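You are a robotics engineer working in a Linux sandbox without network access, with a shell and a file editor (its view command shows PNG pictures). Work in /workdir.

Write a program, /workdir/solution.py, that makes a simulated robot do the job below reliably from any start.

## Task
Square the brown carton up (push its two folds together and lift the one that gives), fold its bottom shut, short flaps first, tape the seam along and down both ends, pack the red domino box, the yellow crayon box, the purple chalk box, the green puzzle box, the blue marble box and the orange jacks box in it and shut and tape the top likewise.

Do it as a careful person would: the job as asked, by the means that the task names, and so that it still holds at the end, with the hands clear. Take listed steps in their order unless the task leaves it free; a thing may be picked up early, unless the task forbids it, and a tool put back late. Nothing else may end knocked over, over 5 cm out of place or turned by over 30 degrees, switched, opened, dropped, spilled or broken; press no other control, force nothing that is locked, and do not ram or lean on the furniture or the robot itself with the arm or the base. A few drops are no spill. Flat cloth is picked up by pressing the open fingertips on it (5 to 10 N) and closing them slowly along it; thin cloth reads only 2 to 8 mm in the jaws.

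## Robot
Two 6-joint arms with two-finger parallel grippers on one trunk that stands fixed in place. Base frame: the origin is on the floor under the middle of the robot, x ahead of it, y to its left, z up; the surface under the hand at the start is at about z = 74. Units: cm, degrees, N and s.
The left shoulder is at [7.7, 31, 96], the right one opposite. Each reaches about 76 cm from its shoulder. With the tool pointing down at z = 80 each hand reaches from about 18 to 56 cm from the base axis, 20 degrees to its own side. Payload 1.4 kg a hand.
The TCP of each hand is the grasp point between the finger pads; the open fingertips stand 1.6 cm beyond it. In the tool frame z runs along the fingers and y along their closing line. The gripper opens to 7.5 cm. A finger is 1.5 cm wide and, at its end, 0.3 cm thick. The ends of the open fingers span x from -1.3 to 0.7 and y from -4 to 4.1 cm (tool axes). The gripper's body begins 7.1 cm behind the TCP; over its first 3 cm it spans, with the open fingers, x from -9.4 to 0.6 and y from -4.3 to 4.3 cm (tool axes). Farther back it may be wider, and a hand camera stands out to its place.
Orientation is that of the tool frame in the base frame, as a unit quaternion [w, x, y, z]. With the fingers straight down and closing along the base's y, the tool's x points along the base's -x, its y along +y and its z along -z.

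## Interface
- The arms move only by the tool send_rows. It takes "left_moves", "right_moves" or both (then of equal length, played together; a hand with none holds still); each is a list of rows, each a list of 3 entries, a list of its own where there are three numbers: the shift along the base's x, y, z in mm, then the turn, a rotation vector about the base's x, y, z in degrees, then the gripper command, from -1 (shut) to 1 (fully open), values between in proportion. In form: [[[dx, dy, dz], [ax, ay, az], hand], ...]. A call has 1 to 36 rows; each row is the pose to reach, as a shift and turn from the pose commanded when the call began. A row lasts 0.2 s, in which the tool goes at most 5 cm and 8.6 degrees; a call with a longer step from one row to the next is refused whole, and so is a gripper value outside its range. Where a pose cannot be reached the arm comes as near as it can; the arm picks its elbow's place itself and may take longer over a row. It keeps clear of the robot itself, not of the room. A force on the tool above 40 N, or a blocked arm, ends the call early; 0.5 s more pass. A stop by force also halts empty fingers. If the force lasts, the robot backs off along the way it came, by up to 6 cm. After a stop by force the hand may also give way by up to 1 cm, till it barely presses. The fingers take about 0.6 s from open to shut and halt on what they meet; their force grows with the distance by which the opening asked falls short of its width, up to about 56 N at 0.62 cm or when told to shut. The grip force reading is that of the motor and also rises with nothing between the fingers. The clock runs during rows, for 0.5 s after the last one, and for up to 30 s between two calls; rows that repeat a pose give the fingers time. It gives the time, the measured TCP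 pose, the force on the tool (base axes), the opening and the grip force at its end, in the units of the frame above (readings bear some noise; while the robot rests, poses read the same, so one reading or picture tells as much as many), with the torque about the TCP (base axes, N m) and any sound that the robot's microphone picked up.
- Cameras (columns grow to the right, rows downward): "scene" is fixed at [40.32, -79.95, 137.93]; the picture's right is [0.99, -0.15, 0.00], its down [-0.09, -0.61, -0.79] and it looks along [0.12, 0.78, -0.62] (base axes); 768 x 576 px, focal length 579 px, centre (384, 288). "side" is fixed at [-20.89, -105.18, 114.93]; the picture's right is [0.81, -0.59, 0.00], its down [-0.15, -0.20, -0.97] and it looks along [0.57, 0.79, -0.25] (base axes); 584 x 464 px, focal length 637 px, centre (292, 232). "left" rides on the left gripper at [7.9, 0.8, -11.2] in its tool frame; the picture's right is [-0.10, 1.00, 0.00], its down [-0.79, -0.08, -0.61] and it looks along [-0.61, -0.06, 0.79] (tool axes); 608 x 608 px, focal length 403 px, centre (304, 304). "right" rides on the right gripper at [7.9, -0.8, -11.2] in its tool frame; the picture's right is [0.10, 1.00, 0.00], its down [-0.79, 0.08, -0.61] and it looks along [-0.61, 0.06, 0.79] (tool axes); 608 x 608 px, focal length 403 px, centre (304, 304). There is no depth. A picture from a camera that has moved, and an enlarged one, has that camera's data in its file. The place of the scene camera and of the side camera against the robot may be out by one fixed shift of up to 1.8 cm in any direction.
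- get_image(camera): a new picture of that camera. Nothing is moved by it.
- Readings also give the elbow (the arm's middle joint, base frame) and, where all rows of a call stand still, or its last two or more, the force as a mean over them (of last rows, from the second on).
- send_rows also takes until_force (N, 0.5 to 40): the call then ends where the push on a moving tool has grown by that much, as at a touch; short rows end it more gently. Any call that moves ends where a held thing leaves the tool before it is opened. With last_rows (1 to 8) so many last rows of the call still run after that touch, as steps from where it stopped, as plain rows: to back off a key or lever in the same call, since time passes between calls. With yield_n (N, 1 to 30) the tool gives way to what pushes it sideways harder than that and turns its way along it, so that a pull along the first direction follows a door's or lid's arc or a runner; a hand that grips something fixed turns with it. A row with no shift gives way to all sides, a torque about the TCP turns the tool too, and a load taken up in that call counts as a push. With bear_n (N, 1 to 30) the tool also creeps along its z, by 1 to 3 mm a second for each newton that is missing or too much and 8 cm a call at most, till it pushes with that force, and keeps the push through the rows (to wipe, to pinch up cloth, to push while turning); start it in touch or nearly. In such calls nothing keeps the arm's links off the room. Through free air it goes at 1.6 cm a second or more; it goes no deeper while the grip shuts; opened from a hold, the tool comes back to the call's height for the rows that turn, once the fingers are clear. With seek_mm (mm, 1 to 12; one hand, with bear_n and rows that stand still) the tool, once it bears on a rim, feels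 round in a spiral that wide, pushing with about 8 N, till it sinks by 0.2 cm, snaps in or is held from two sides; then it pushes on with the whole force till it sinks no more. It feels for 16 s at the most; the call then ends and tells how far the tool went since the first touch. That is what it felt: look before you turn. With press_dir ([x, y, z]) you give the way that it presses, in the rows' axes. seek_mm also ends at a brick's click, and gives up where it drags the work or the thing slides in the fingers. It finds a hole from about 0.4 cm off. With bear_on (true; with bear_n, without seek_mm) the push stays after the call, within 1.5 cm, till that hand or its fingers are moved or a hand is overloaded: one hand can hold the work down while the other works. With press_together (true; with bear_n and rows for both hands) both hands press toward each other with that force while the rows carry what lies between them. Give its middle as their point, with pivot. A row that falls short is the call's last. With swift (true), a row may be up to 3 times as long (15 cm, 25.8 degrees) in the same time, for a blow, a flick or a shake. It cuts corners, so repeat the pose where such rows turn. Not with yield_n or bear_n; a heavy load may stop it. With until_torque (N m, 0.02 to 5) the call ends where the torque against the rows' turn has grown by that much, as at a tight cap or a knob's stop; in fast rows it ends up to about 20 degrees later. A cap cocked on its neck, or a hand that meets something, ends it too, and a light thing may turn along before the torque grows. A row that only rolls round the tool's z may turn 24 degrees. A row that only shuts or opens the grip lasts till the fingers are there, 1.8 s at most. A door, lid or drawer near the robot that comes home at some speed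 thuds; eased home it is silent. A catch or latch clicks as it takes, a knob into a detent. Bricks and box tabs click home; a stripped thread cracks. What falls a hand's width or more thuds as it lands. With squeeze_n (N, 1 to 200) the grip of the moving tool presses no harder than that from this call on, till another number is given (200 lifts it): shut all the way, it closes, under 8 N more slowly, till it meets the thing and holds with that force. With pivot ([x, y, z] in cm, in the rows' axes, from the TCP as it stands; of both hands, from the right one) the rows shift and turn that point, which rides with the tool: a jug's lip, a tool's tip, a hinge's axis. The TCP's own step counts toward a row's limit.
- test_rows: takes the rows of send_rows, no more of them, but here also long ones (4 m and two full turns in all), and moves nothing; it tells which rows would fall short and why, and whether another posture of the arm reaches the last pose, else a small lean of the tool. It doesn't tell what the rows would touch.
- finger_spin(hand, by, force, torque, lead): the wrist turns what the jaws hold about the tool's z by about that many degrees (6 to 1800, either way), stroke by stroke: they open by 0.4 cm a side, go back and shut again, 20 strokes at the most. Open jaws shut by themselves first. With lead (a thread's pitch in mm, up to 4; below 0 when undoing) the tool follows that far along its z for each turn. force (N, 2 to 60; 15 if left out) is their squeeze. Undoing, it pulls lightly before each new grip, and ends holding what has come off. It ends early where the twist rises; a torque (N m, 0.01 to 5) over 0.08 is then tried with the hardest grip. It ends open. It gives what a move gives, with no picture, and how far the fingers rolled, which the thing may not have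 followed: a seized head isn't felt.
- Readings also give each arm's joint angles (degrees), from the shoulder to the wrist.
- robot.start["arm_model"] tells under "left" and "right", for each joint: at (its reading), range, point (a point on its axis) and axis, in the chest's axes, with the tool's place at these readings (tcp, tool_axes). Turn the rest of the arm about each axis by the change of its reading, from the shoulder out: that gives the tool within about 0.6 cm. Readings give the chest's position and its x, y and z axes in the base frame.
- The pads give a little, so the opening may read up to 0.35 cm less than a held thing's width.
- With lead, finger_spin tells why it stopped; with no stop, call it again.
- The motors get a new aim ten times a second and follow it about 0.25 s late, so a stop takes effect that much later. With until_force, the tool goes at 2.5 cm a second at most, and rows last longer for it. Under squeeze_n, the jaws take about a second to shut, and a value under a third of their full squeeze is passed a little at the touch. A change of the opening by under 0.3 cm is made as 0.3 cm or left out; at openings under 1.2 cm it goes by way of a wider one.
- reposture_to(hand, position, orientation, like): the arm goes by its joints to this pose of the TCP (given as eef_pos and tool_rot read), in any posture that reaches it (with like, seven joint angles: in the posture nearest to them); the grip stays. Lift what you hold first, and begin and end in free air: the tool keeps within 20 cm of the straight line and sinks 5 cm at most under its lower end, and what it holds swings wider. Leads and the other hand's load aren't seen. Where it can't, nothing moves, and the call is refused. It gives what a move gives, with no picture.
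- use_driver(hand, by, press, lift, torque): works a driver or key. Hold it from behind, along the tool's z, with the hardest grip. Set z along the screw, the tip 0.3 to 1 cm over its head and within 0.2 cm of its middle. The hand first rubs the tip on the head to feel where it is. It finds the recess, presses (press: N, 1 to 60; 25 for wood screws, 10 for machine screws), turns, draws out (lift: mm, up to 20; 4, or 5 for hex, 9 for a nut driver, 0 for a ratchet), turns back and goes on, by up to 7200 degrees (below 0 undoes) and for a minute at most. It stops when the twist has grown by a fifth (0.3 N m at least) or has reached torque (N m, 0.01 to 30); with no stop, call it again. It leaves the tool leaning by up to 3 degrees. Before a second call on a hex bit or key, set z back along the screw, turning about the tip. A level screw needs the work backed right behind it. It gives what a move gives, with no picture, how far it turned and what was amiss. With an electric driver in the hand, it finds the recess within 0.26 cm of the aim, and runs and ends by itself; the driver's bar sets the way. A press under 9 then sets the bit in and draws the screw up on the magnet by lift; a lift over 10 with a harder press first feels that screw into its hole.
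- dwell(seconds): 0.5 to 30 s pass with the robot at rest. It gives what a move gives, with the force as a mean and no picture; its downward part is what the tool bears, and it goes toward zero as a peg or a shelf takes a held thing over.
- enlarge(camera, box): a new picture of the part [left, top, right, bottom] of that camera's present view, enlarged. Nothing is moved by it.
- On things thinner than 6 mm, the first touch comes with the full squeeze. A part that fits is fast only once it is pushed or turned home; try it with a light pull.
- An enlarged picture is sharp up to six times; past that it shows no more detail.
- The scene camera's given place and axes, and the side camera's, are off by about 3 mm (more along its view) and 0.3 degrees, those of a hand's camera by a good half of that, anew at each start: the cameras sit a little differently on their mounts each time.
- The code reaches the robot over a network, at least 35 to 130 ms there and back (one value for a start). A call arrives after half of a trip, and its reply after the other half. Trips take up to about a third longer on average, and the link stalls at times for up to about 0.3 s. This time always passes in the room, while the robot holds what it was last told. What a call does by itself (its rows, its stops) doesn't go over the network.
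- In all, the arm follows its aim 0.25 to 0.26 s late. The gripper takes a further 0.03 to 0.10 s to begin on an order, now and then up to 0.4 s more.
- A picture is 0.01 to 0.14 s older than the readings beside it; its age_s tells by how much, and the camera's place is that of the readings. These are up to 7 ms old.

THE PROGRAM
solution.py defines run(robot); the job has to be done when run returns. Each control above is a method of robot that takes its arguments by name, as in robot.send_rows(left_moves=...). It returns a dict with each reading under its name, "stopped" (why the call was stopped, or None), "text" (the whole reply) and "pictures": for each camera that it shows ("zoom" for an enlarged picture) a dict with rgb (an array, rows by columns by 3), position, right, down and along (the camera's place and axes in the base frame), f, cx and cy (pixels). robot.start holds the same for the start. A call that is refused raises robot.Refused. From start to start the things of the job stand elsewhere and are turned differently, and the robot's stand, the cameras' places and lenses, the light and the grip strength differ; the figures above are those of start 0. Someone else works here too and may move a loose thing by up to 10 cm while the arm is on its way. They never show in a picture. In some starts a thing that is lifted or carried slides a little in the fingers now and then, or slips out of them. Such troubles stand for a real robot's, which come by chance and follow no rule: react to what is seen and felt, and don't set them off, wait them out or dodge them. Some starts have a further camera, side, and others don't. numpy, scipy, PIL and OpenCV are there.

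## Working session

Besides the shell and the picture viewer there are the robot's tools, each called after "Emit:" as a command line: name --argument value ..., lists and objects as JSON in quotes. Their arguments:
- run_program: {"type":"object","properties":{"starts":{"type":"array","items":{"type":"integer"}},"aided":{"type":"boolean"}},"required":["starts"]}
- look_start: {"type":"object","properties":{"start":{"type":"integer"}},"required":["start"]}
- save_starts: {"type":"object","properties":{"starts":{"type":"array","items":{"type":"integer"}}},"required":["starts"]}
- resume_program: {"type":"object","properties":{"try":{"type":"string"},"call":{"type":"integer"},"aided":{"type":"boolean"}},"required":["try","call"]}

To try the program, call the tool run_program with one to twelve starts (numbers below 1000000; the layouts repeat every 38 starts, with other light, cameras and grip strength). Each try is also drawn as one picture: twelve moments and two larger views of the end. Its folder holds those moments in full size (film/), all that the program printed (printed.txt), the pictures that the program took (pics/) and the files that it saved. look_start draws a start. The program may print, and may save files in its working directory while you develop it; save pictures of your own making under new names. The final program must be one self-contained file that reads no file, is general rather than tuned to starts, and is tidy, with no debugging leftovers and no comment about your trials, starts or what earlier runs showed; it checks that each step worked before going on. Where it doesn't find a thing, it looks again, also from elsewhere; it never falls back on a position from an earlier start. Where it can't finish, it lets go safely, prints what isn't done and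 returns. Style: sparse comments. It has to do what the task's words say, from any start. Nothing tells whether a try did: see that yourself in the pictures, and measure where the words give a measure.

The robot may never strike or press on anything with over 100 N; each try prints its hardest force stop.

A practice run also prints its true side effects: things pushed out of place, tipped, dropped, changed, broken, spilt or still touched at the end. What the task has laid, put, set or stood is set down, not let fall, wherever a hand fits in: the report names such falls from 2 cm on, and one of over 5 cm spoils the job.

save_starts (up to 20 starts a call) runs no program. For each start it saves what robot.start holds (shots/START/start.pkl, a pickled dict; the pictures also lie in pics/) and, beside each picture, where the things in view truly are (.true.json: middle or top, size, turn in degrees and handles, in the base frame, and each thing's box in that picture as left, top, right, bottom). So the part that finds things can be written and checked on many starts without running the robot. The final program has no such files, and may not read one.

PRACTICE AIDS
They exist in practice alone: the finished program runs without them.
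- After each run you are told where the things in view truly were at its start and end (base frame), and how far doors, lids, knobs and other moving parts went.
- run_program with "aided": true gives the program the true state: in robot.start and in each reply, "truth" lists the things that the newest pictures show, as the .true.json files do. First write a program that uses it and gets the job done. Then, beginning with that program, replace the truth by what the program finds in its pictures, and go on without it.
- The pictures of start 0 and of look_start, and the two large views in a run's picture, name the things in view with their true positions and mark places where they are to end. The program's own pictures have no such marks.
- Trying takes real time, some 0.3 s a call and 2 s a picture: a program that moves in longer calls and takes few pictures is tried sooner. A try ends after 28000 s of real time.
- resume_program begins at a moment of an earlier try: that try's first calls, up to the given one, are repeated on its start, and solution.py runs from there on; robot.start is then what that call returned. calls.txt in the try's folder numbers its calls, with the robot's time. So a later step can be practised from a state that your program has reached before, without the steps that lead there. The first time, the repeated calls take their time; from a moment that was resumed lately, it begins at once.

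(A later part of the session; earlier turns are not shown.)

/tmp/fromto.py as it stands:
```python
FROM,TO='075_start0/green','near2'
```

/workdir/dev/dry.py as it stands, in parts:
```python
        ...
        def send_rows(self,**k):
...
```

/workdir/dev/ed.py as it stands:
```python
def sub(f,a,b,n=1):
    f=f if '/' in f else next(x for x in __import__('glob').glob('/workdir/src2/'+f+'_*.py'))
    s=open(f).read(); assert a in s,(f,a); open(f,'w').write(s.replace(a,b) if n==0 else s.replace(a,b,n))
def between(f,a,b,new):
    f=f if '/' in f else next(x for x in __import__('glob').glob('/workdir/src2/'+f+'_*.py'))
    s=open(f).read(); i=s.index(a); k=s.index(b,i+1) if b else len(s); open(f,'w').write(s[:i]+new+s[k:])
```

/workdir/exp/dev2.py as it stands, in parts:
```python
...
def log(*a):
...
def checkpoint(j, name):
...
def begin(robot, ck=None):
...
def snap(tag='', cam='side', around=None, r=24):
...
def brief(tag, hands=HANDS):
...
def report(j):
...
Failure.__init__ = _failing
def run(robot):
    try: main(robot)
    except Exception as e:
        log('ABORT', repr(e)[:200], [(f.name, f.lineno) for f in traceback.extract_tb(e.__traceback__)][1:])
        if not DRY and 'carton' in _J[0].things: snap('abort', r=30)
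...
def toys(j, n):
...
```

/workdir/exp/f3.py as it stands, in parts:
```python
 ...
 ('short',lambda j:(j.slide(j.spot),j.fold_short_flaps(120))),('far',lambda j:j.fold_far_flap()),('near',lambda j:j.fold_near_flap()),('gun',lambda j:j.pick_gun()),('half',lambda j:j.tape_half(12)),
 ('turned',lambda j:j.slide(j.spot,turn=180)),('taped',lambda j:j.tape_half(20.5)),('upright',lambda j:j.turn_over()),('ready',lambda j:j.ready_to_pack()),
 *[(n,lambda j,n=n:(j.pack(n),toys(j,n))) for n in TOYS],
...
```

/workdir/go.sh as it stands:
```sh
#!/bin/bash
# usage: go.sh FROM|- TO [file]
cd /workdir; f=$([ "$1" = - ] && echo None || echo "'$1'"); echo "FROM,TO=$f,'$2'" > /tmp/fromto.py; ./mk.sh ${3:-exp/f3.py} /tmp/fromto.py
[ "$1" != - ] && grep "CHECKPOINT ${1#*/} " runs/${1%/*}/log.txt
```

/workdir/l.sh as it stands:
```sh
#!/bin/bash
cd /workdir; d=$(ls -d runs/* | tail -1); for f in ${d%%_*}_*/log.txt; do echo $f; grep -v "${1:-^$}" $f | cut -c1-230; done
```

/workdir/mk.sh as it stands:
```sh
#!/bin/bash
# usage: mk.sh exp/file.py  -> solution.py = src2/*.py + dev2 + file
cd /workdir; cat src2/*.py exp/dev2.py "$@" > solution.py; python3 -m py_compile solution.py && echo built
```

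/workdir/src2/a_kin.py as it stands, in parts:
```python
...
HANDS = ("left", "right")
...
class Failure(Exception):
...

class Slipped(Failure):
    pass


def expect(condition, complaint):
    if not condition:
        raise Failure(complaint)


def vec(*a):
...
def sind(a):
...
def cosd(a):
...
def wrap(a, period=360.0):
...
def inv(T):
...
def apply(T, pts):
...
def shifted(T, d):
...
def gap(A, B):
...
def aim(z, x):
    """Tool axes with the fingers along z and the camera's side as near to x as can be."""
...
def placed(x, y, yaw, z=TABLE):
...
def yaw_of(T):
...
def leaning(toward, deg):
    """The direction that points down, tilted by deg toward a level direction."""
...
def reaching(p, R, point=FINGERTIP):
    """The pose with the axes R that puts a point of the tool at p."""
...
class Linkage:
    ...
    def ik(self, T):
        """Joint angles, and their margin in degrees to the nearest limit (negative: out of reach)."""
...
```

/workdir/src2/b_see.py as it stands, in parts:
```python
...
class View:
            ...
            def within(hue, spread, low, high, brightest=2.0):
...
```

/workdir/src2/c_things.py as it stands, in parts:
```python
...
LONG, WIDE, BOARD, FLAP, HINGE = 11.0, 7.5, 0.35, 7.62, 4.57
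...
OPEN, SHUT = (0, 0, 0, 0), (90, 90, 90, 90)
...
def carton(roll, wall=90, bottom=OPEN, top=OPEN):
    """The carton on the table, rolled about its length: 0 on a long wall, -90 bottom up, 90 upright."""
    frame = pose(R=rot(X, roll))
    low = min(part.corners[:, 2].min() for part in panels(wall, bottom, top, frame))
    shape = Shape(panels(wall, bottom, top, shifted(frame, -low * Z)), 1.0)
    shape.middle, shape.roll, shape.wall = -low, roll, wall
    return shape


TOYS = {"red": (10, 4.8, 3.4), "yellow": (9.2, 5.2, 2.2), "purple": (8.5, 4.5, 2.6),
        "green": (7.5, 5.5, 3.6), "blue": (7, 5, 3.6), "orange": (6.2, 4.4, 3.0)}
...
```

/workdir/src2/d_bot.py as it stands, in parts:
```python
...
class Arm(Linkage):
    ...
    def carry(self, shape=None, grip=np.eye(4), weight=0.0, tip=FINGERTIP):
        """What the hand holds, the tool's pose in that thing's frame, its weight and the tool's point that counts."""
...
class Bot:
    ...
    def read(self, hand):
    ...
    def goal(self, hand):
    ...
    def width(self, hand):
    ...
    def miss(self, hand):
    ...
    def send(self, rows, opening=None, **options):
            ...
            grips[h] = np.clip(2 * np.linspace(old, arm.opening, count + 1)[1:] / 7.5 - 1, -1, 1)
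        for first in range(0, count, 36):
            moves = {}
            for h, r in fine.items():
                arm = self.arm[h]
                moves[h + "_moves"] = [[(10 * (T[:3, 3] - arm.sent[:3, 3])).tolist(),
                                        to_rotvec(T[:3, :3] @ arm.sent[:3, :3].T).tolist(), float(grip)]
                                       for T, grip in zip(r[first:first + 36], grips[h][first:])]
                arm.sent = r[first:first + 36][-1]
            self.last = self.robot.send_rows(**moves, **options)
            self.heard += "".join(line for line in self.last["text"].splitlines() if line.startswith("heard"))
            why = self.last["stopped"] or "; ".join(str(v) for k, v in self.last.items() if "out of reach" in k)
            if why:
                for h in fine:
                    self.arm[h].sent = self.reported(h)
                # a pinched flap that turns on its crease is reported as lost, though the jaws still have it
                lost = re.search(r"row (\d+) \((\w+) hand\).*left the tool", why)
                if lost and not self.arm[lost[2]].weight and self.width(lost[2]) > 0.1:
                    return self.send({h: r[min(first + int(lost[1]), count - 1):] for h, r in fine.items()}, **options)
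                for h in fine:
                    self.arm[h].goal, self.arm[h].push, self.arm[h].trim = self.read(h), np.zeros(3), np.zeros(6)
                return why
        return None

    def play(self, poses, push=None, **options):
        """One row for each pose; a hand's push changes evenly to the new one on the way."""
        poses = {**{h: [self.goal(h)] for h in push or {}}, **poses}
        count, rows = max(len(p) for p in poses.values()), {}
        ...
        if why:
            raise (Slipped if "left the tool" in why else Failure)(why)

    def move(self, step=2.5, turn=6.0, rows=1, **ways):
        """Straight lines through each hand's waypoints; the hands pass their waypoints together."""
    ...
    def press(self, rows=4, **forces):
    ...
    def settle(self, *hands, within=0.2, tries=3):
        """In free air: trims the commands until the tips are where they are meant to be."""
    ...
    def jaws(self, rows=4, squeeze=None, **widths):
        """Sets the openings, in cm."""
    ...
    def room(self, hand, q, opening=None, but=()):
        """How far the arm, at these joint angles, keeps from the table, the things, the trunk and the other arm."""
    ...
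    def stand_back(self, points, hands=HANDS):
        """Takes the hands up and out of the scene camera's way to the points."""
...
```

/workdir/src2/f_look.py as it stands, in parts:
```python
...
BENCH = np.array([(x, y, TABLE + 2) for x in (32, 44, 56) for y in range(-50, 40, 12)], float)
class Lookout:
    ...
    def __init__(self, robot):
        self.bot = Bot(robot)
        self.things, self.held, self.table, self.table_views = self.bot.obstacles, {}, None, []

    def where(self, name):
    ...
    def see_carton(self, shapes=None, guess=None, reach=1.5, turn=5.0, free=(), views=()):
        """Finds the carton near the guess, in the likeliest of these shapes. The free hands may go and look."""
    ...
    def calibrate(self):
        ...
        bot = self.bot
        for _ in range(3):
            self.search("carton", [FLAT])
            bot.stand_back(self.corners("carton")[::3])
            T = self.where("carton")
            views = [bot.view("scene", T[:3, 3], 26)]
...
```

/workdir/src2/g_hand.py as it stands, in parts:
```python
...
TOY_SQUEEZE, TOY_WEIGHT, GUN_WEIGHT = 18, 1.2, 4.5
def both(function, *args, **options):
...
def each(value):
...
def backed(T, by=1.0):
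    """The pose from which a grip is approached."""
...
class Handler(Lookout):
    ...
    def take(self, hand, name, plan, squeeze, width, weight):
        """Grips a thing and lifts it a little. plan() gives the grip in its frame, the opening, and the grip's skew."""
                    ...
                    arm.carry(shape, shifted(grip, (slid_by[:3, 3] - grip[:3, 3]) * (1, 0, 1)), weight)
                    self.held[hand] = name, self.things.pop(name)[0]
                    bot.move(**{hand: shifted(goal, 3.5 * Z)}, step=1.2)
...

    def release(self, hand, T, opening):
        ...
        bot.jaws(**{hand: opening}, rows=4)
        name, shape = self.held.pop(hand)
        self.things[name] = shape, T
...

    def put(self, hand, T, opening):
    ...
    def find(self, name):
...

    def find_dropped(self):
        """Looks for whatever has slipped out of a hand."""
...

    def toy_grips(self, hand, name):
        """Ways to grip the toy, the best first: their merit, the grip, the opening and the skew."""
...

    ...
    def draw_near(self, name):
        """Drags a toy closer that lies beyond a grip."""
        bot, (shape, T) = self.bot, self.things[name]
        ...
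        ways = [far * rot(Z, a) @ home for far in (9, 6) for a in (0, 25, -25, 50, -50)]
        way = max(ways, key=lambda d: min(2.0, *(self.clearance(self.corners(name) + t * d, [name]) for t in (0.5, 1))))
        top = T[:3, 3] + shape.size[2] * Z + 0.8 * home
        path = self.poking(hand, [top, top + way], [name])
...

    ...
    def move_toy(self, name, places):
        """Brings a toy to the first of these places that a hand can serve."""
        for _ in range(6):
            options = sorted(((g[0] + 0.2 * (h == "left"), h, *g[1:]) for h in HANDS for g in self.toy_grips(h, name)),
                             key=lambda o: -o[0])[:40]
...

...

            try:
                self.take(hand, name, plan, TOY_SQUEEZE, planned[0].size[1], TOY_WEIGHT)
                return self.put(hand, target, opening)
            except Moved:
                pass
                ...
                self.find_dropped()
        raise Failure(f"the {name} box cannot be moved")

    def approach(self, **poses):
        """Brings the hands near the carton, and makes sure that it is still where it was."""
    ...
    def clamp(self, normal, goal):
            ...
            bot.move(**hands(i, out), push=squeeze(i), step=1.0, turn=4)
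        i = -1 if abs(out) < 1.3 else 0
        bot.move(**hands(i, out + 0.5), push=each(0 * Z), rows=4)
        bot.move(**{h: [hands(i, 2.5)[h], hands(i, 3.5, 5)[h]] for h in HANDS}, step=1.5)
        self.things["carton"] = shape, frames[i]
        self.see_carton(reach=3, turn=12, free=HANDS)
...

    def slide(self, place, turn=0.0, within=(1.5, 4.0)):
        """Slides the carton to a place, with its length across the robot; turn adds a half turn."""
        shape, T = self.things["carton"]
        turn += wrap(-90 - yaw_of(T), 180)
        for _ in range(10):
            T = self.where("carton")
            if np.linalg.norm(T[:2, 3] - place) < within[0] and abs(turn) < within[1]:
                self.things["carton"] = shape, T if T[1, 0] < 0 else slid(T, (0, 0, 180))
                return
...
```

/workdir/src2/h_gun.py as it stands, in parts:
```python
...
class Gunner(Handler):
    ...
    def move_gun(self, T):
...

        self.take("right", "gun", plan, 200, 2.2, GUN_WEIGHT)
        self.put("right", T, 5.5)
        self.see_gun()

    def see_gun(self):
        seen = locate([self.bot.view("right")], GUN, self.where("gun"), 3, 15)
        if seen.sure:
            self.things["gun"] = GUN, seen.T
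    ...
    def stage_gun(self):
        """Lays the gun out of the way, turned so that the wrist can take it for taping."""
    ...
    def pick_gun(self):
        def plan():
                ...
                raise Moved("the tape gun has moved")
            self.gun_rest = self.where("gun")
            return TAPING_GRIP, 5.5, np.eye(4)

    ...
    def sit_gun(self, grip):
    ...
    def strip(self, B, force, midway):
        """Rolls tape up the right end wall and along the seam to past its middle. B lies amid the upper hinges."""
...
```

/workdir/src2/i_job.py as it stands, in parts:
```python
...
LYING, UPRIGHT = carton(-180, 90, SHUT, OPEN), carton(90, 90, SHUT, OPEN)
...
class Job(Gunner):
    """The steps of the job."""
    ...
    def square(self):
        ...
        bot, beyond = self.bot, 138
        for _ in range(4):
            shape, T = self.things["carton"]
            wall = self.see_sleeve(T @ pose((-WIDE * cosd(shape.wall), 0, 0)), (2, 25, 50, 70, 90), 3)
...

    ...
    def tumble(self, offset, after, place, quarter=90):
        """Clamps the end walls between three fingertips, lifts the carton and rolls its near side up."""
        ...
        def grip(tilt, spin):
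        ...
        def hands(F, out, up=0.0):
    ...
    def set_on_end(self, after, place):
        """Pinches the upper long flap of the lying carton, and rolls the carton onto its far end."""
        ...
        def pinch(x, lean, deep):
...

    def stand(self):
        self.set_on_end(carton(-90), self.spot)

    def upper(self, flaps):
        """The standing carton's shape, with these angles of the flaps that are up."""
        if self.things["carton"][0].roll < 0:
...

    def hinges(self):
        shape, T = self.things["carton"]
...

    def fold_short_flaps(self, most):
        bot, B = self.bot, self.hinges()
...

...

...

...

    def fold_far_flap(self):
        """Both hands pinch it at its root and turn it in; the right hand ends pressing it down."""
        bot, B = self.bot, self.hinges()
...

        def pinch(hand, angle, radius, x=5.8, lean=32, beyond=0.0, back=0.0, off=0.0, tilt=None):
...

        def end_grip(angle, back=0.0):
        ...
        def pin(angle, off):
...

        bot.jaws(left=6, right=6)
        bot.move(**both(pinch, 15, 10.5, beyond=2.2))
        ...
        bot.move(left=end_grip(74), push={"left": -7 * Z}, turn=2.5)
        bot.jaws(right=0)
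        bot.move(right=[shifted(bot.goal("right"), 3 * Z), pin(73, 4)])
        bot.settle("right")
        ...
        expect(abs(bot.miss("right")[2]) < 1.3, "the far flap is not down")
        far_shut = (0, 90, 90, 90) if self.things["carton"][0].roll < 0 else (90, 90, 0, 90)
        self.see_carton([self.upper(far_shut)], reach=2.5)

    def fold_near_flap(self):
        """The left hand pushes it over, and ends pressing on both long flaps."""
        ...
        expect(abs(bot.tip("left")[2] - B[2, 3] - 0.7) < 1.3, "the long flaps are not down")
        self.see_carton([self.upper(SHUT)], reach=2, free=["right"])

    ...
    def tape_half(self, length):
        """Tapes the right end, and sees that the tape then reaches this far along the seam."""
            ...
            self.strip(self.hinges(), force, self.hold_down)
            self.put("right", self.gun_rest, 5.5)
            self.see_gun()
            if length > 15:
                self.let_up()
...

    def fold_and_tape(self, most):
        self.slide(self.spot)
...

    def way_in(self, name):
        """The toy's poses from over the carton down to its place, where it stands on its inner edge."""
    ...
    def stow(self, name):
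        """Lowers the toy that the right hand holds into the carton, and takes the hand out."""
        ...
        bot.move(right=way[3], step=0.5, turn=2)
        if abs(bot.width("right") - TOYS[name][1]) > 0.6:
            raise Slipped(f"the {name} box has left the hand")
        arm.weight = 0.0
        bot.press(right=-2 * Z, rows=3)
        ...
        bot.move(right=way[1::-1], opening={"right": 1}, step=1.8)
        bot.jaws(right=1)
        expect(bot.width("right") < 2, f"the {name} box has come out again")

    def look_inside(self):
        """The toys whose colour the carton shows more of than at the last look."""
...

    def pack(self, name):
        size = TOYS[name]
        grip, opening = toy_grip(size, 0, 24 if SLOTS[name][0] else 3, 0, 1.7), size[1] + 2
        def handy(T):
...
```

```bash
cd /workdir; python3 - <<'E'
exec(open('dev/ed.py').read())
sub('g','''        i = -1 if abs(out) < 1.3 else 0
''','''        i = -1 if abs(out) < 1.3 else 0
        if i:
            bot.move(**{h: shifted(U, -bot.miss(h) * (1, 1, 0)) for h, U in hands(i, out).items()}, rows=3)
''')
sub('g','''        for _ in range(10):
            T = self.where("carton")
            if np.linalg.norm(T[:2, 3] - place) < within[0] and abs(turn) < within[1]:
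''','''        for count in range(10):
            T = self.where("carton")
            slack = 1 + 0.4 * np.clip(count - 3 * half_turn, 0, 3)
            if np.linalg.norm(T[:2, 3] - place) < slack * within[0] and abs(turn) < slack * within[1]:
''')
sub('g','''    def slide(self, place, turn=0.0, within=(1.5, 4.0)):
        """Slides the carton to a place, with its length across the robot; turn adds a half turn."""
        shape, T = self.things["carton"]
        turn += wrap(-90 - yaw_of(T), 180)
''','''    def slide(self, place, half_turn=False, within=(1.5, 4.0)):
        """Slides the carton to a place, with its length across the robot."""
        shape, T = self.things["carton"]
        turn = wrap(-90 - yaw_of(T), 180) + 180 * half_turn
''')
sub('i','turn=180)','half_turn=True)')
between('i','    def fold_short_flaps(self','    def fold_far_flap','''    def spread_long_flaps(self, most):
        """Bends both long flaps outward, so that the short ones can pass between them."""
        bot, B = self.bot, self.hinges()
        u, v = B[:3, 0], B[:3, 1]

        def inside(hand, angle, up=0.0):
            s = bot.arm[hand].side
            p = apply(B, (-1.5 * s, -s * (WIDE - 0.8 + 6 * sind(angle)), 5.7 * cosd(angle) + up))
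            return reaching(p, aim(leaning(s * u, 40), -s * u))

        bot.jaws(left=0, right=0, rows=2)
        self.approach(**both(inside, -20, 5))
        bot.settle(*HANDS, tries=2)
        bot.move(**both(inside, -20), step=1.5)
        force = 2.0
        for angle in np.linspace(0, most, 4):
            bot.move(**both(inside, angle), push={"left": -force * v, "right": force * v}, step=0.8, rows=3)
            force = np.clip(force + 0.8 + 0.75 * (bot.miss("left") - bot.miss("right")) @ v, 1, 9)
            snap('spread'); brief('')
        bot.move(**both(inside, -10), push=each(0 * Z), step=1)
        bot.move(**both(inside, -10, 5))
        self.see_carton(free=HANDS)

    def fold_short_flaps(self, most):
        for spread in (0, 16, 26):
            if spread:
                self.spread_long_flaps(spread)
            if self.push_short_flaps(most):
                return self.see_carton([self.upper((0, 65, 0, 65))], reach=2)
        raise Failure("the short flaps do not fold")

    def push_short_flaps(self, most):
        """Pushes them in against each other; tells whether they went."""
        bot, B = self.bot, self.hinges()
        u = B[:3, 0]

        def inward(hand, angle):
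            return bot.arm[hand].side * u * cosd(angle) - Z * sind(angle)

        def on_flap(hand, angle, off=0.5, radius=5.8):
            s = bot.arm[hand].side
            p = apply(B, (-s * LONG, 0, -BOARD)) + radius * inward(hand, angle - 90) - off * inward(hand, angle)
            return reaching(p, aim(leaning(s * u, np.interp(angle, (0, 45, 90, 135), (56, 40, 32, 22))), -s * u))

        bot.jaws(left=5, right=5, rows=2)
        self.approach(**both(on_flap, 0, 4))
        bot.settle(*HANDS)
        bot.move(**both(on_flap, 0))
        force = 2.0
        for angle in [*range(12, most, 16), most]:
            bot.move(**both(on_flap, angle), push={h: force * inward(h, angle) for h in HANDS}, step=1)
            lags = [-bot.miss(h) @ inward(h, angle) for h in HANDS]
            if np.mean(lags) > 1.6 or max(lags) > 2.8:
                break
            force = np.clip(force + 1.5 * np.mean(lags) + 0.3, 1, 8)
        back = [a for a in (90, 60) if a < angle] or [angle]
        bot.move(**{h: [on_flap(h, a) for a in back] for h in HANDS}, push=each(0 * Z), step=1.5)
        bot.move(**(both(on_flap, 30, 2, 9) if angle > 70 else both(on_flap, 0, 3, 7)))
        return angle > 100

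''')
E
sed -i 's/turn=180/half_turn=True/g' exp/f3.py; ./go.sh 076_start0/back end
```

```text
built
CHECKPOINT back call 985 t 1573.2 real 395
```

Emit:
resume_program --try "076_start0" --call 985 --aided true

```text
start 0: the program ran to its end; ended at 1607 s after 26 calls; force stops 0; side effects: none; picture: runs/077_start0/film.png
truly, at the start (base frame, cm): brown carton middle [49.4, -17.4, 74.2], turned -98.0 degrees; red domino box middle [37.5, 9.6, 75.7], turned -49.0 degrees; brown carton inside top [45.4, -16.8, 81.8], turned -98.0 degrees; yellow crayon box middle [51.6, 4.5, 75.1], turned -126.0 degrees; purple chalk box middle [56.7, 30.0, 75.3], turned 27.0 degrees; green puzzle box middle [37.5, 21.0, 75.8], turned -34.0 degrees; blue marble box middle [53.7, 18.2, 75.8], turned -5.0 degrees; orange jacks box middle [64.0, 5.9, 75.5], turned -16.0 degrees; brown carton left bottom flap middle [41.9, -12.7, 74.8], turned to 0.0 degrees (shut 90.0, open 0.0); brown carton front bottom flap middle [41.1, -16.2, 74.2], turned to 0.0 degrees (shut 90.0, open 0.0); brown carton left wall middle [49.9, -13.9, 74.8], turned to 2.0 degrees (shut 90.0, open 0.0); brown carton back bottom flap middle [38.9, -31.0, 75.1], turned to 0.0 degrees (shut 90.0, open 0.0); brown carton right bottom flap middle [38.8, -34.5, 74.4], turned to -0.0 degrees (shut 90.0, open 0.0); brown carton back wall middle [47.2, -32.2, 75.1], turned to 178.0 degrees (shut 90.0, open 0.0); brown carton left top flap middle [57.8, -15.0, 74.8], turned to 0.0 degrees (shut 90.0, open 0.0); pink gift tray middle [50.0, 62.8, 76.5], turned -90.0 degrees
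truly, at the end (base frame, cm): brown carton middle [35.2, -10.6, 78.7], turned 88.0 degrees; red domino box middle [46.3, -6.4, 76.4], turned 91.0 degrees; yellow crayon box middle [40.6, -5.8, 75.8], turned -93.0 degrees; purple chalk box middle [39.4, -15.1, 76.1], turned -90.0 degrees; green puzzle box middle [46.3, -16.1, 76.5], turned -93.0 degrees; blue marble box middle [39.2, -10.5, 78.9], turned -92.0 degrees; orange jacks box middle [64.7, 5.4, 75.5], turned -16.0 degrees; brown carton front top flap middle [35.4, -10.7, 87.1], turned to 3.8 degrees (shut 90.0, open 0.0); brown carton back top flap middle [50.5, -10.5, 87.1], turned to 0.8 degrees (shut 90.0, open 0.0); brown carton left top flap middle [42.5, -21.7, 86.7], turned to 1.3 degrees (shut 90.0, open 0.0); brown carton right top flap middle [43.3, 0.5, 86.7], turned to 1.4 degrees (shut 90.0, open 0.0); brown carton back wall middle [50.5, -10.5, 78.7], turned to 92.6 degrees (shut 90.0, open 0.0); brown carton left wall middle [42.5, -21.8, 78.7], turned to 87.4 degrees (shut 90.0, open 0.0); brown carton front bottom flap middle [39.0, -10.8, 74.2], turned to 90.0 degrees (shut 90.0, open 0.0); brown carton right wall middle [43.3, 0.6, 78.7], turned to 87.4 degrees (shut 90.0, open 0.0); brown carton left bottom flap middle [42.4, -18.0, 74.5], turned to 89.7 degrees (shut 90.0, open 0.0)
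truly, parts that move: brown carton left bottom flap turns from 90 (shut) to 0 (open) degrees: 0 at the start, 0 to 89.7 on the way, 89.7 at the end; brown carton front bottom flap turns from 90 (shut) to 0 (open) degrees: 0 at the start, 0 to 90 on the way, 90 at the end; brown carton left wall turns from 90 (shut) to 0 (open) degrees: 2 at the start, 2 to 87.4 on the way, 87.4 at the end; brown carton back bottom flap turns from 90 (shut) to 0 (open) degrees: 0 at the start, 0 to 90 on the way, 90 at the end; brown carton right bottom flap turns from 90 (shut) to 0 (open) degrees: -0 at the start, -0 to 89.7 on the way, 89.7 at the end; brown carton back wall turns from 90 (shut) to 0 (open) degrees: 178 at the start, 92.6 to 178 on the way, 92.6 at the end; brown carton left top flap turns from 90 (shut) to 0 (open) degrees: 0 at the start, -1.5 to 2.5 on the way, 1.3 at the end; brown carton front top flap turns from 90 (shut) to 0 (open) degrees: 4.4 at the start, 3.8 to 4.4 on the way, 3.8 at the end
```

```bash
cd /workdir; ./l.sh inside
```

```text
runs/077_start0/log.txt
  !! FAIL spread_long_flaps:1870>approach:1364 the carton has moved
ABORT Moved('the carton has moved') [('main', 2285), ('<lambda>', 2280), ('fold_short_flaps', 1885), ('spread_long_flaps', 1870), ('approach', 1364)]
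  TRUE abort [35.2, -10.6, 78.7] yaw 88.0 tilt 90 wall 87.4 fbf=90 ftf=4 lbf=90
```

```bash
cd /workdir; python3 - <<'E'
exec(open('dev/ed.py').read())
# ---- bot
sub('d','''                arm.sent = r[first:first + 36][-1]
            self.last = self.robot.send_rows(**moves, **options)
''','''            try:
                self.last = self.robot.send_rows(**moves, **options)
            except self.robot.Refused as refusal:
                raise Failure(f"a move was refused: {refusal}")
            for h, r in fine.items():
                self.arm[h].sent = r[first:first + 36][-1]
''')
sub('d','raise (Slipped if "left the tool" in why else Failure)(why)','raise Failure(why)')
between('a','class Slipped','def expect','')
# ---- handler
sub('g','self.held[hand] = name, self.things.pop(name)[0]','self.held[hand] = name, *self.things.pop(name), opening')
sub('g','name, shape = self.held.pop(hand)','name, shape, _, _ = self.held.pop(hand)')
between('g','    def find_dropped(self):','    def toy_grips','''    def find_fallen(self, name):
        self.find(name)

    def let_go(self):
        """Eases off, sets down what the hands hold, and looks for what has slipped out of them."""
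        bot, fallen = self.bot, []
        for hand, arm in bot.arm.items():
            if hand in self.held:
                bot.jaws(**{hand: 0})
                if bot.width(hand) < 1.0:
                    name, shape, _, _ = self.held.pop(hand)
                    T = bot.read(hand) @ inv(arm.grip)
                    self.things[name] = shape, placed(T[0, 3], T[1, 3], yaw_of(T))
                    fallen.append(name)
            if hand not in self.held:
                arm.carry()
                bot.jaws(**{hand: max(bot.width(hand), 3.0 * (bot.width(hand) > 0.1))})
            arm.goal, arm.trim = bot.read(hand), np.zeros(6)
            bot.press(**{hand: 0 * Z})
        for hand, arm in bot.arm.items():
            if bot.room(hand, arm.ik(arm.goal)[0]) < 2:
                bot.move(**{hand: backed(arm.goal, 0.7)}, step=1.2)
        for name in fallen:
            self.find_fallen(name)
        for hand, (_, _, T, opening) in list(self.held.items()):
            self.put(hand, T, opening)

''')
sub('g','''        """Drags a toy closer that lies beyond a grip."""''','''        """Drags a toy closer that lies beyond a grip, or over onto its face if it stands on a narrow side."""''')
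sub('g','''        way = max(ways, key''','''        if shape.size != TOYS[name]:
            ways = [side * (shape.size[2] + 1) * T[:3, 1] for side in (1, -1)]
        way = max(ways, key''')
sub('g','top = T[:3, 3] + shape.size[2] * Z + 0.8 * home','top = T[:3, 3] + shape.size[2] * Z + 0.5 * home')
between('g','''            try:
                self.take(hand, name, plan''','        raise Failure(f"the {name} box cannot be moved")','''            self.take(hand, name, plan, TOY_SQUEEZE, planned[0].size[1], TOY_WEIGHT)
            return self.put(hand, target, opening)
''')
sub('g','''        for _ in range(6):
            options = sorted''','''        for _ in range(4):
            options = sorted''')
sub('g','''        turn = wrap(-90 - yaw_of(T), 180) + 180 * half_turn
''','''        turn = (120 - yaw_of(T)) % 360 - 30 if half_turn else wrap(-90 - yaw_of(T), 180)
''')
sub('h','''            self.gun_rest = self.where("gun")
''','')
sub('h','''        self.take("right", "gun", plan, 200, 2.2, GUN_WEIGHT)
        self.sit_gun(self.bot.arm["right"].grip)
''','''        self.take("right", "gun", plan, 200, 2.2, GUN_WEIGHT)
        self.sit_gun(self.bot.arm["right"].grip)

    def drop_gun(self):
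        self.put("right", *self.held["right"][2:])
        self.see_gun()
''')
sub('h','def drop_gun','def rest_gun')
sub('i','''            self.put("right", self.gun_rest, 5.5)
            self.see_gun()
''','''            self.rest_gun()
''')
# ---- job
between('i','    def upper(self','    def hinges','''    def upper(self, near, short, far):
        """The standing carton's shape, with these angles of the flaps that are up."""
        if self.things["carton"][0].roll < 0:
            shape = carton(-90, 90, (near, short, far, short), OPEN)
        else:
            shape = carton(90, 90, SHUT, (far, short, near, short))
        shape.flaps = near, short, far
        return shape

''')
sub('c','shape.middle, shape.roll, shape.wall = -low, roll, wall','shape.middle, shape.roll, shape.wall, shape.flaps = -low, roll, wall, (0, 0, 0)')
sub('i','''                return self.see_carton([self.upper((0, 65, 0, 65))], reach=2)
''','''                return self.see_carton([self.upper(0, 65, 0)], reach=3)
            self.see_carton([self.upper(0, short, 0) for short in (0, 25)], reach=4, turn=10, free=HANDS)
''')
sub('i','''        far_shut = (0, 90, 90, 90) if self.things["carton"][0].roll < 0 else (90, 90, 0, 90)
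        self.see_carton([self.upper(far_shut)], reach=2.5)''','''        self.see_carton([self.upper(0, 90, 90)], reach=2.5)''')
sub('i','self.upper(SHUT)','self.upper(90, 90, 90)',0)
sub('i','''    def fold_far_flap(self):
        """Both hands pinch it at its root and turn it in; the right hand ends pressing it down."""''','''    def fold_far_flap(self, ajar):
        """Both hands pinch it at its root and turn it in; the right hand ends pressing it down."""''')
between('i','        bot.jaws(left=6, right=6)','        bot.jaws(right=0)\n','''        if ajar < 20:
            bot.jaws(left=6, right=6)
            bot.move(**both(pinch, 15, 10.5, beyond=2.2))
            bot.settle(*HANDS)
            bot.move(**both(pinch, 15, 5, beyond=1), step=1.2)
            bot.move(**both(pinch, 15, 1.3), step=1)
            bot.settle(*HANDS, tries=1)
            bot.move(**both(pinch, 15, 0.8), opening=each(1.5), rows=6)
            bot.jaws(left=0, right=0, squeeze=25, rows=5)
            expect(all(0.1 < bot.width(h) < 1.2 for h in HANDS), "the fingers have missed the far flap")
            bot.move(**both(pinch, 51, 0.8), push=each(-2.5 * Z), turn=3)
            bot.move(left=bot.goal("left"), opening={"left": 2}, push={"left": 0 * Z, "right": -5 * Z}, rows=3)
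            bot.move(left=[pinch("left", 51, 4, x=7.5, lean=45), end_grip(51)], step=1.2, turn=5)
        else:
            bot.jaws(left=3.5)
            self.approach(left=end_grip(ajar, 6), right=shifted(pin(73, 4), 5 * Z))
            bot.settle("left")
            bot.move(left=end_grip(ajar), step=1.2)
        bot.settle("left", tries=1)
        bot.jaws(left=0, squeeze=25, rows=5)
        expect(0.1 < bot.width("left") < 1.2, "the fingers have missed the far flap's end")
        bot.press(left=-6 * Z, right=0 * Z)
        if ajar < 20:
            bot.jaws(right=2)
            bot.move(right=pinch("right", 51, 0.8, back=10), step=1.5)
        bot.move(left=end_grip(74), push={"left": -7 * Z}, turn=2.5)
''')
between('i','    def fold_and_tape(self','    def way_in','''    def fold_and_tape(self):
        """Folds the upper flaps down from where they stand, and lays the first strip."""
        near, short, far = self.things["carton"][0].flaps
        self.stage_gun()
        self.slide(self.spot, within=(1.5, 4) if far < 20 else (4, 8))
        if near < 40:
            if short < 45:
                self.fold_short_flaps(120)
            self.fold_far_flap(far)
            self.fold_near_flap()
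        self.tape_half(12)

    def tape_on(self):
        self.stage_gun()
        self.slide(self.spot, within=(3, 7))
        self.tape_half(20.5)

    def turn_over(self):
        if self.things["carton"][0].roll == -90:
            self.slide(self.spot, within=(4, 8))
            self.tumble(vec(0, -2.5, 1.8), LYING, self.spot + (4, -6))
        if self.things["carton"][0] is LYING:
            self.slide(self.spot + (2, -7), within=(4, 7))
            self.set_on_end(UPRIGHT, self.spot - (1, 7))

''')
sub('i','''    def stand(self):
        self.set_on_end(carton(-90), self.spot)
''','''    def stand(self):
        if self.things["carton"][0].roll == 0:
            self.slide(self.spot - (0, 5), within=(6, 10))
            self.set_on_end(carton(-90), self.spot)
''')
sub('i','''        if abs(bot.width("right") - TOYS[name][1]) > 0.6:
            raise Slipped(f"the {name} box has left the hand")
''','''        expect(abs(bot.width("right") - TOYS[name][1]) < 0.6, f"the {name} box has left the hand")
''')
sub('i','''        bot.jaws(right=1)
        expect(bot.width("right") < 2, f"the {name} box has come out again")
''','')
sub('i','''    def pack(self, name):
''','''    def find_fallen(self, name):
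        shape, T = self.things["carton"]
        if name in TOYS and shape is UPRIGHT and gap(T, self.where(name))[0] < 16 and name in self.look_inside():
            del self.things[name]
        else:
            self.find(name)

    def pack(self, name):
''')
between('i','''        for _ in range(4):
            if handy(''',None,'''        if name not in self.things:
            return
        self.slide(vec(np.clip(self.spot[0] - 4, 40, 43), -26), within=(2.5, 6))
        for _ in range(3):
            if self.things[name][0].size != size:
                self.draw_near(name)
        expect(self.things[name][0].size == size, f"the {name} box does not lie flat")
        if handy(self.where(name))[0] < 0.6:
            self.move_toy(name, places)
        self.take("right", name, plan, TOY_SQUEEZE, size[1], TOY_WEIGHT)
        self.stow(name)
        self.look_inside()

    def recover(self):
        """Lets go, and sees how the carton has been left."""
        self.let_go()
        if self.table is None:
            return
        shape = self.things["carton"][0]
        if shape.roll == 0 and shape.wall < 8:
            shapes = [carton(0, wall) for wall in (2, 25, 50, 70, 90)]
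        elif shape.roll == 0:
            shapes = [shape, carton(-90)]
        elif shape is LYING:
            shapes = [LYING, UPRIGHT]
        else:
            flaps = ((0, 0, 0), (0, 30, 0), (0, 65, 0), (0, 65, 25), (0, 70, 40), (0, 75, 53), (25, 75, 53), (53, 85, 53), (90, 90, 90))
            shapes = [shape] + [self.upper(*f) for f in flaps] + [LYING] * (shape.roll < 0 and shape.flaps[0] == 90)
        self.see_carton(shapes, reach=4, turn=12, free=HANDS)

    def persist(self, step, *args):
        """Does a step; after a mishap, puts things in order and does it again."""
        mishaps = 0.0
        while True:
            try:
                if mishaps:
                    self.recover()
                return step(*args)
            except Failure as trouble:
                mishaps += 0.5 if isinstance(trouble, Moved) else 1
                if mishaps >= 4:
                    raise

    def steps(self):
        def seal(end):
            return [(f"folding the {end} shut", self.fold_and_tape),
                    (f"turning the carton for the {end}'s second strip", lambda: self.slide(self.spot, half_turn=True)),
                    (f"taping the {end}'s second end", self.tape_on)]

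        return [("finding the carton", self.calibrate), ("finding the other things", self.survey),
                ("making room", self.make_room), ("squaring the carton", self.square), ("standing it on end", self.stand),
                *seal("bottom"), ("turning it upright", self.turn_over),
                *[(f"packing the {name} box", lambda name=name: self.pack(name)) for name in TOYS],
                *seal("top"), ("putting the tape gun back", self.return_gun)]

    def leave(self):
        """Lets go of everything, and takes the hands clear."""
        for step in (self.let_go, self.return_gun, lambda: self.bot.stand_back(BENCH)):
            try:
                step()
            except Failure as trouble:
                print("While clearing up:", trouble)


def run(robot):
    job = Job(robot)
    steps = job.steps()
    for i, (what, step) in enumerate(steps):
        try:
            job.persist(step)
        except Failure as trouble:
            print(f"Stopped: {trouble}. Not done: {', '.join(what for what, _ in steps[i:])}.")
            break
    else:
        print("The carton is packed and taped.")
    job.leave()
''')
sub('h','''        for _ in range(3):
            off = gap(*(T @ pose''','''        for _ in range(3):
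            if self.gun_home is None:
                return
            off = gap(*(T @ pose''')
sub('f','''        self.things, self.held, self.table, self.table_views = self.bot.obstacles, {}, None, []
''','''        self.things, self.held, self.table_views = self.bot.obstacles, {}, []
        self.table = self.gun_home = None
''')
sub('/workdir/exp/dev2.py','def run(robot):\n','_run = run\ndef run(robot):\n')
E
cat > exp/f3.py <<'E'
NAMES=['cal','survey','room','square','stand','half','turned','taped','upright',*TOYS,'half2','turned2','taped2','end']
def main(robot):
    j=begin(robot,FROM); steps=dict(zip(NAMES,j.steps())); name=FROM and FROM.split('/')[1]
    if FROM: j.held={h:(*t,None,5.5)[:4] for h,t in j.held.items()}; sh=j.things['carton'][0]; j.things['carton']=(UPRIGHT if sh.roll==90 and name in ('upright','back',*TOYS) else sh),j.where('carton'); sh.__dict__.setdefault('flaps',(0,0,0))
    for name in NAMES[NAMES.index({'back':'orange'}.get(name,name))+1 if FROM else 0:NAMES.index(TO)+1]:
        j.persist(steps[name][1])
        if name in ('survey','room','end'): report(j)
        if name in TOYS: toys(j,name)
        checkpoint(j,name)
    if TO=='end': j.leave(); log('DONE')
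E
./go.sh - end; python3 dev/dry.py 0 -f;  ./go.sh 076_start0/back end
```

```text
built
0: 10s calls 214 rows 1134 pics 92 
  !! FAIL survey:1121>search:1050 the gun is not to be found
ABORT Failure('the gun is not to be found') [('main', 2390), ('persist', 2189), ('survey', 1121), ('search', 1050)]
built
CHECKPOINT back call 985 t 1573.2 real 395
```

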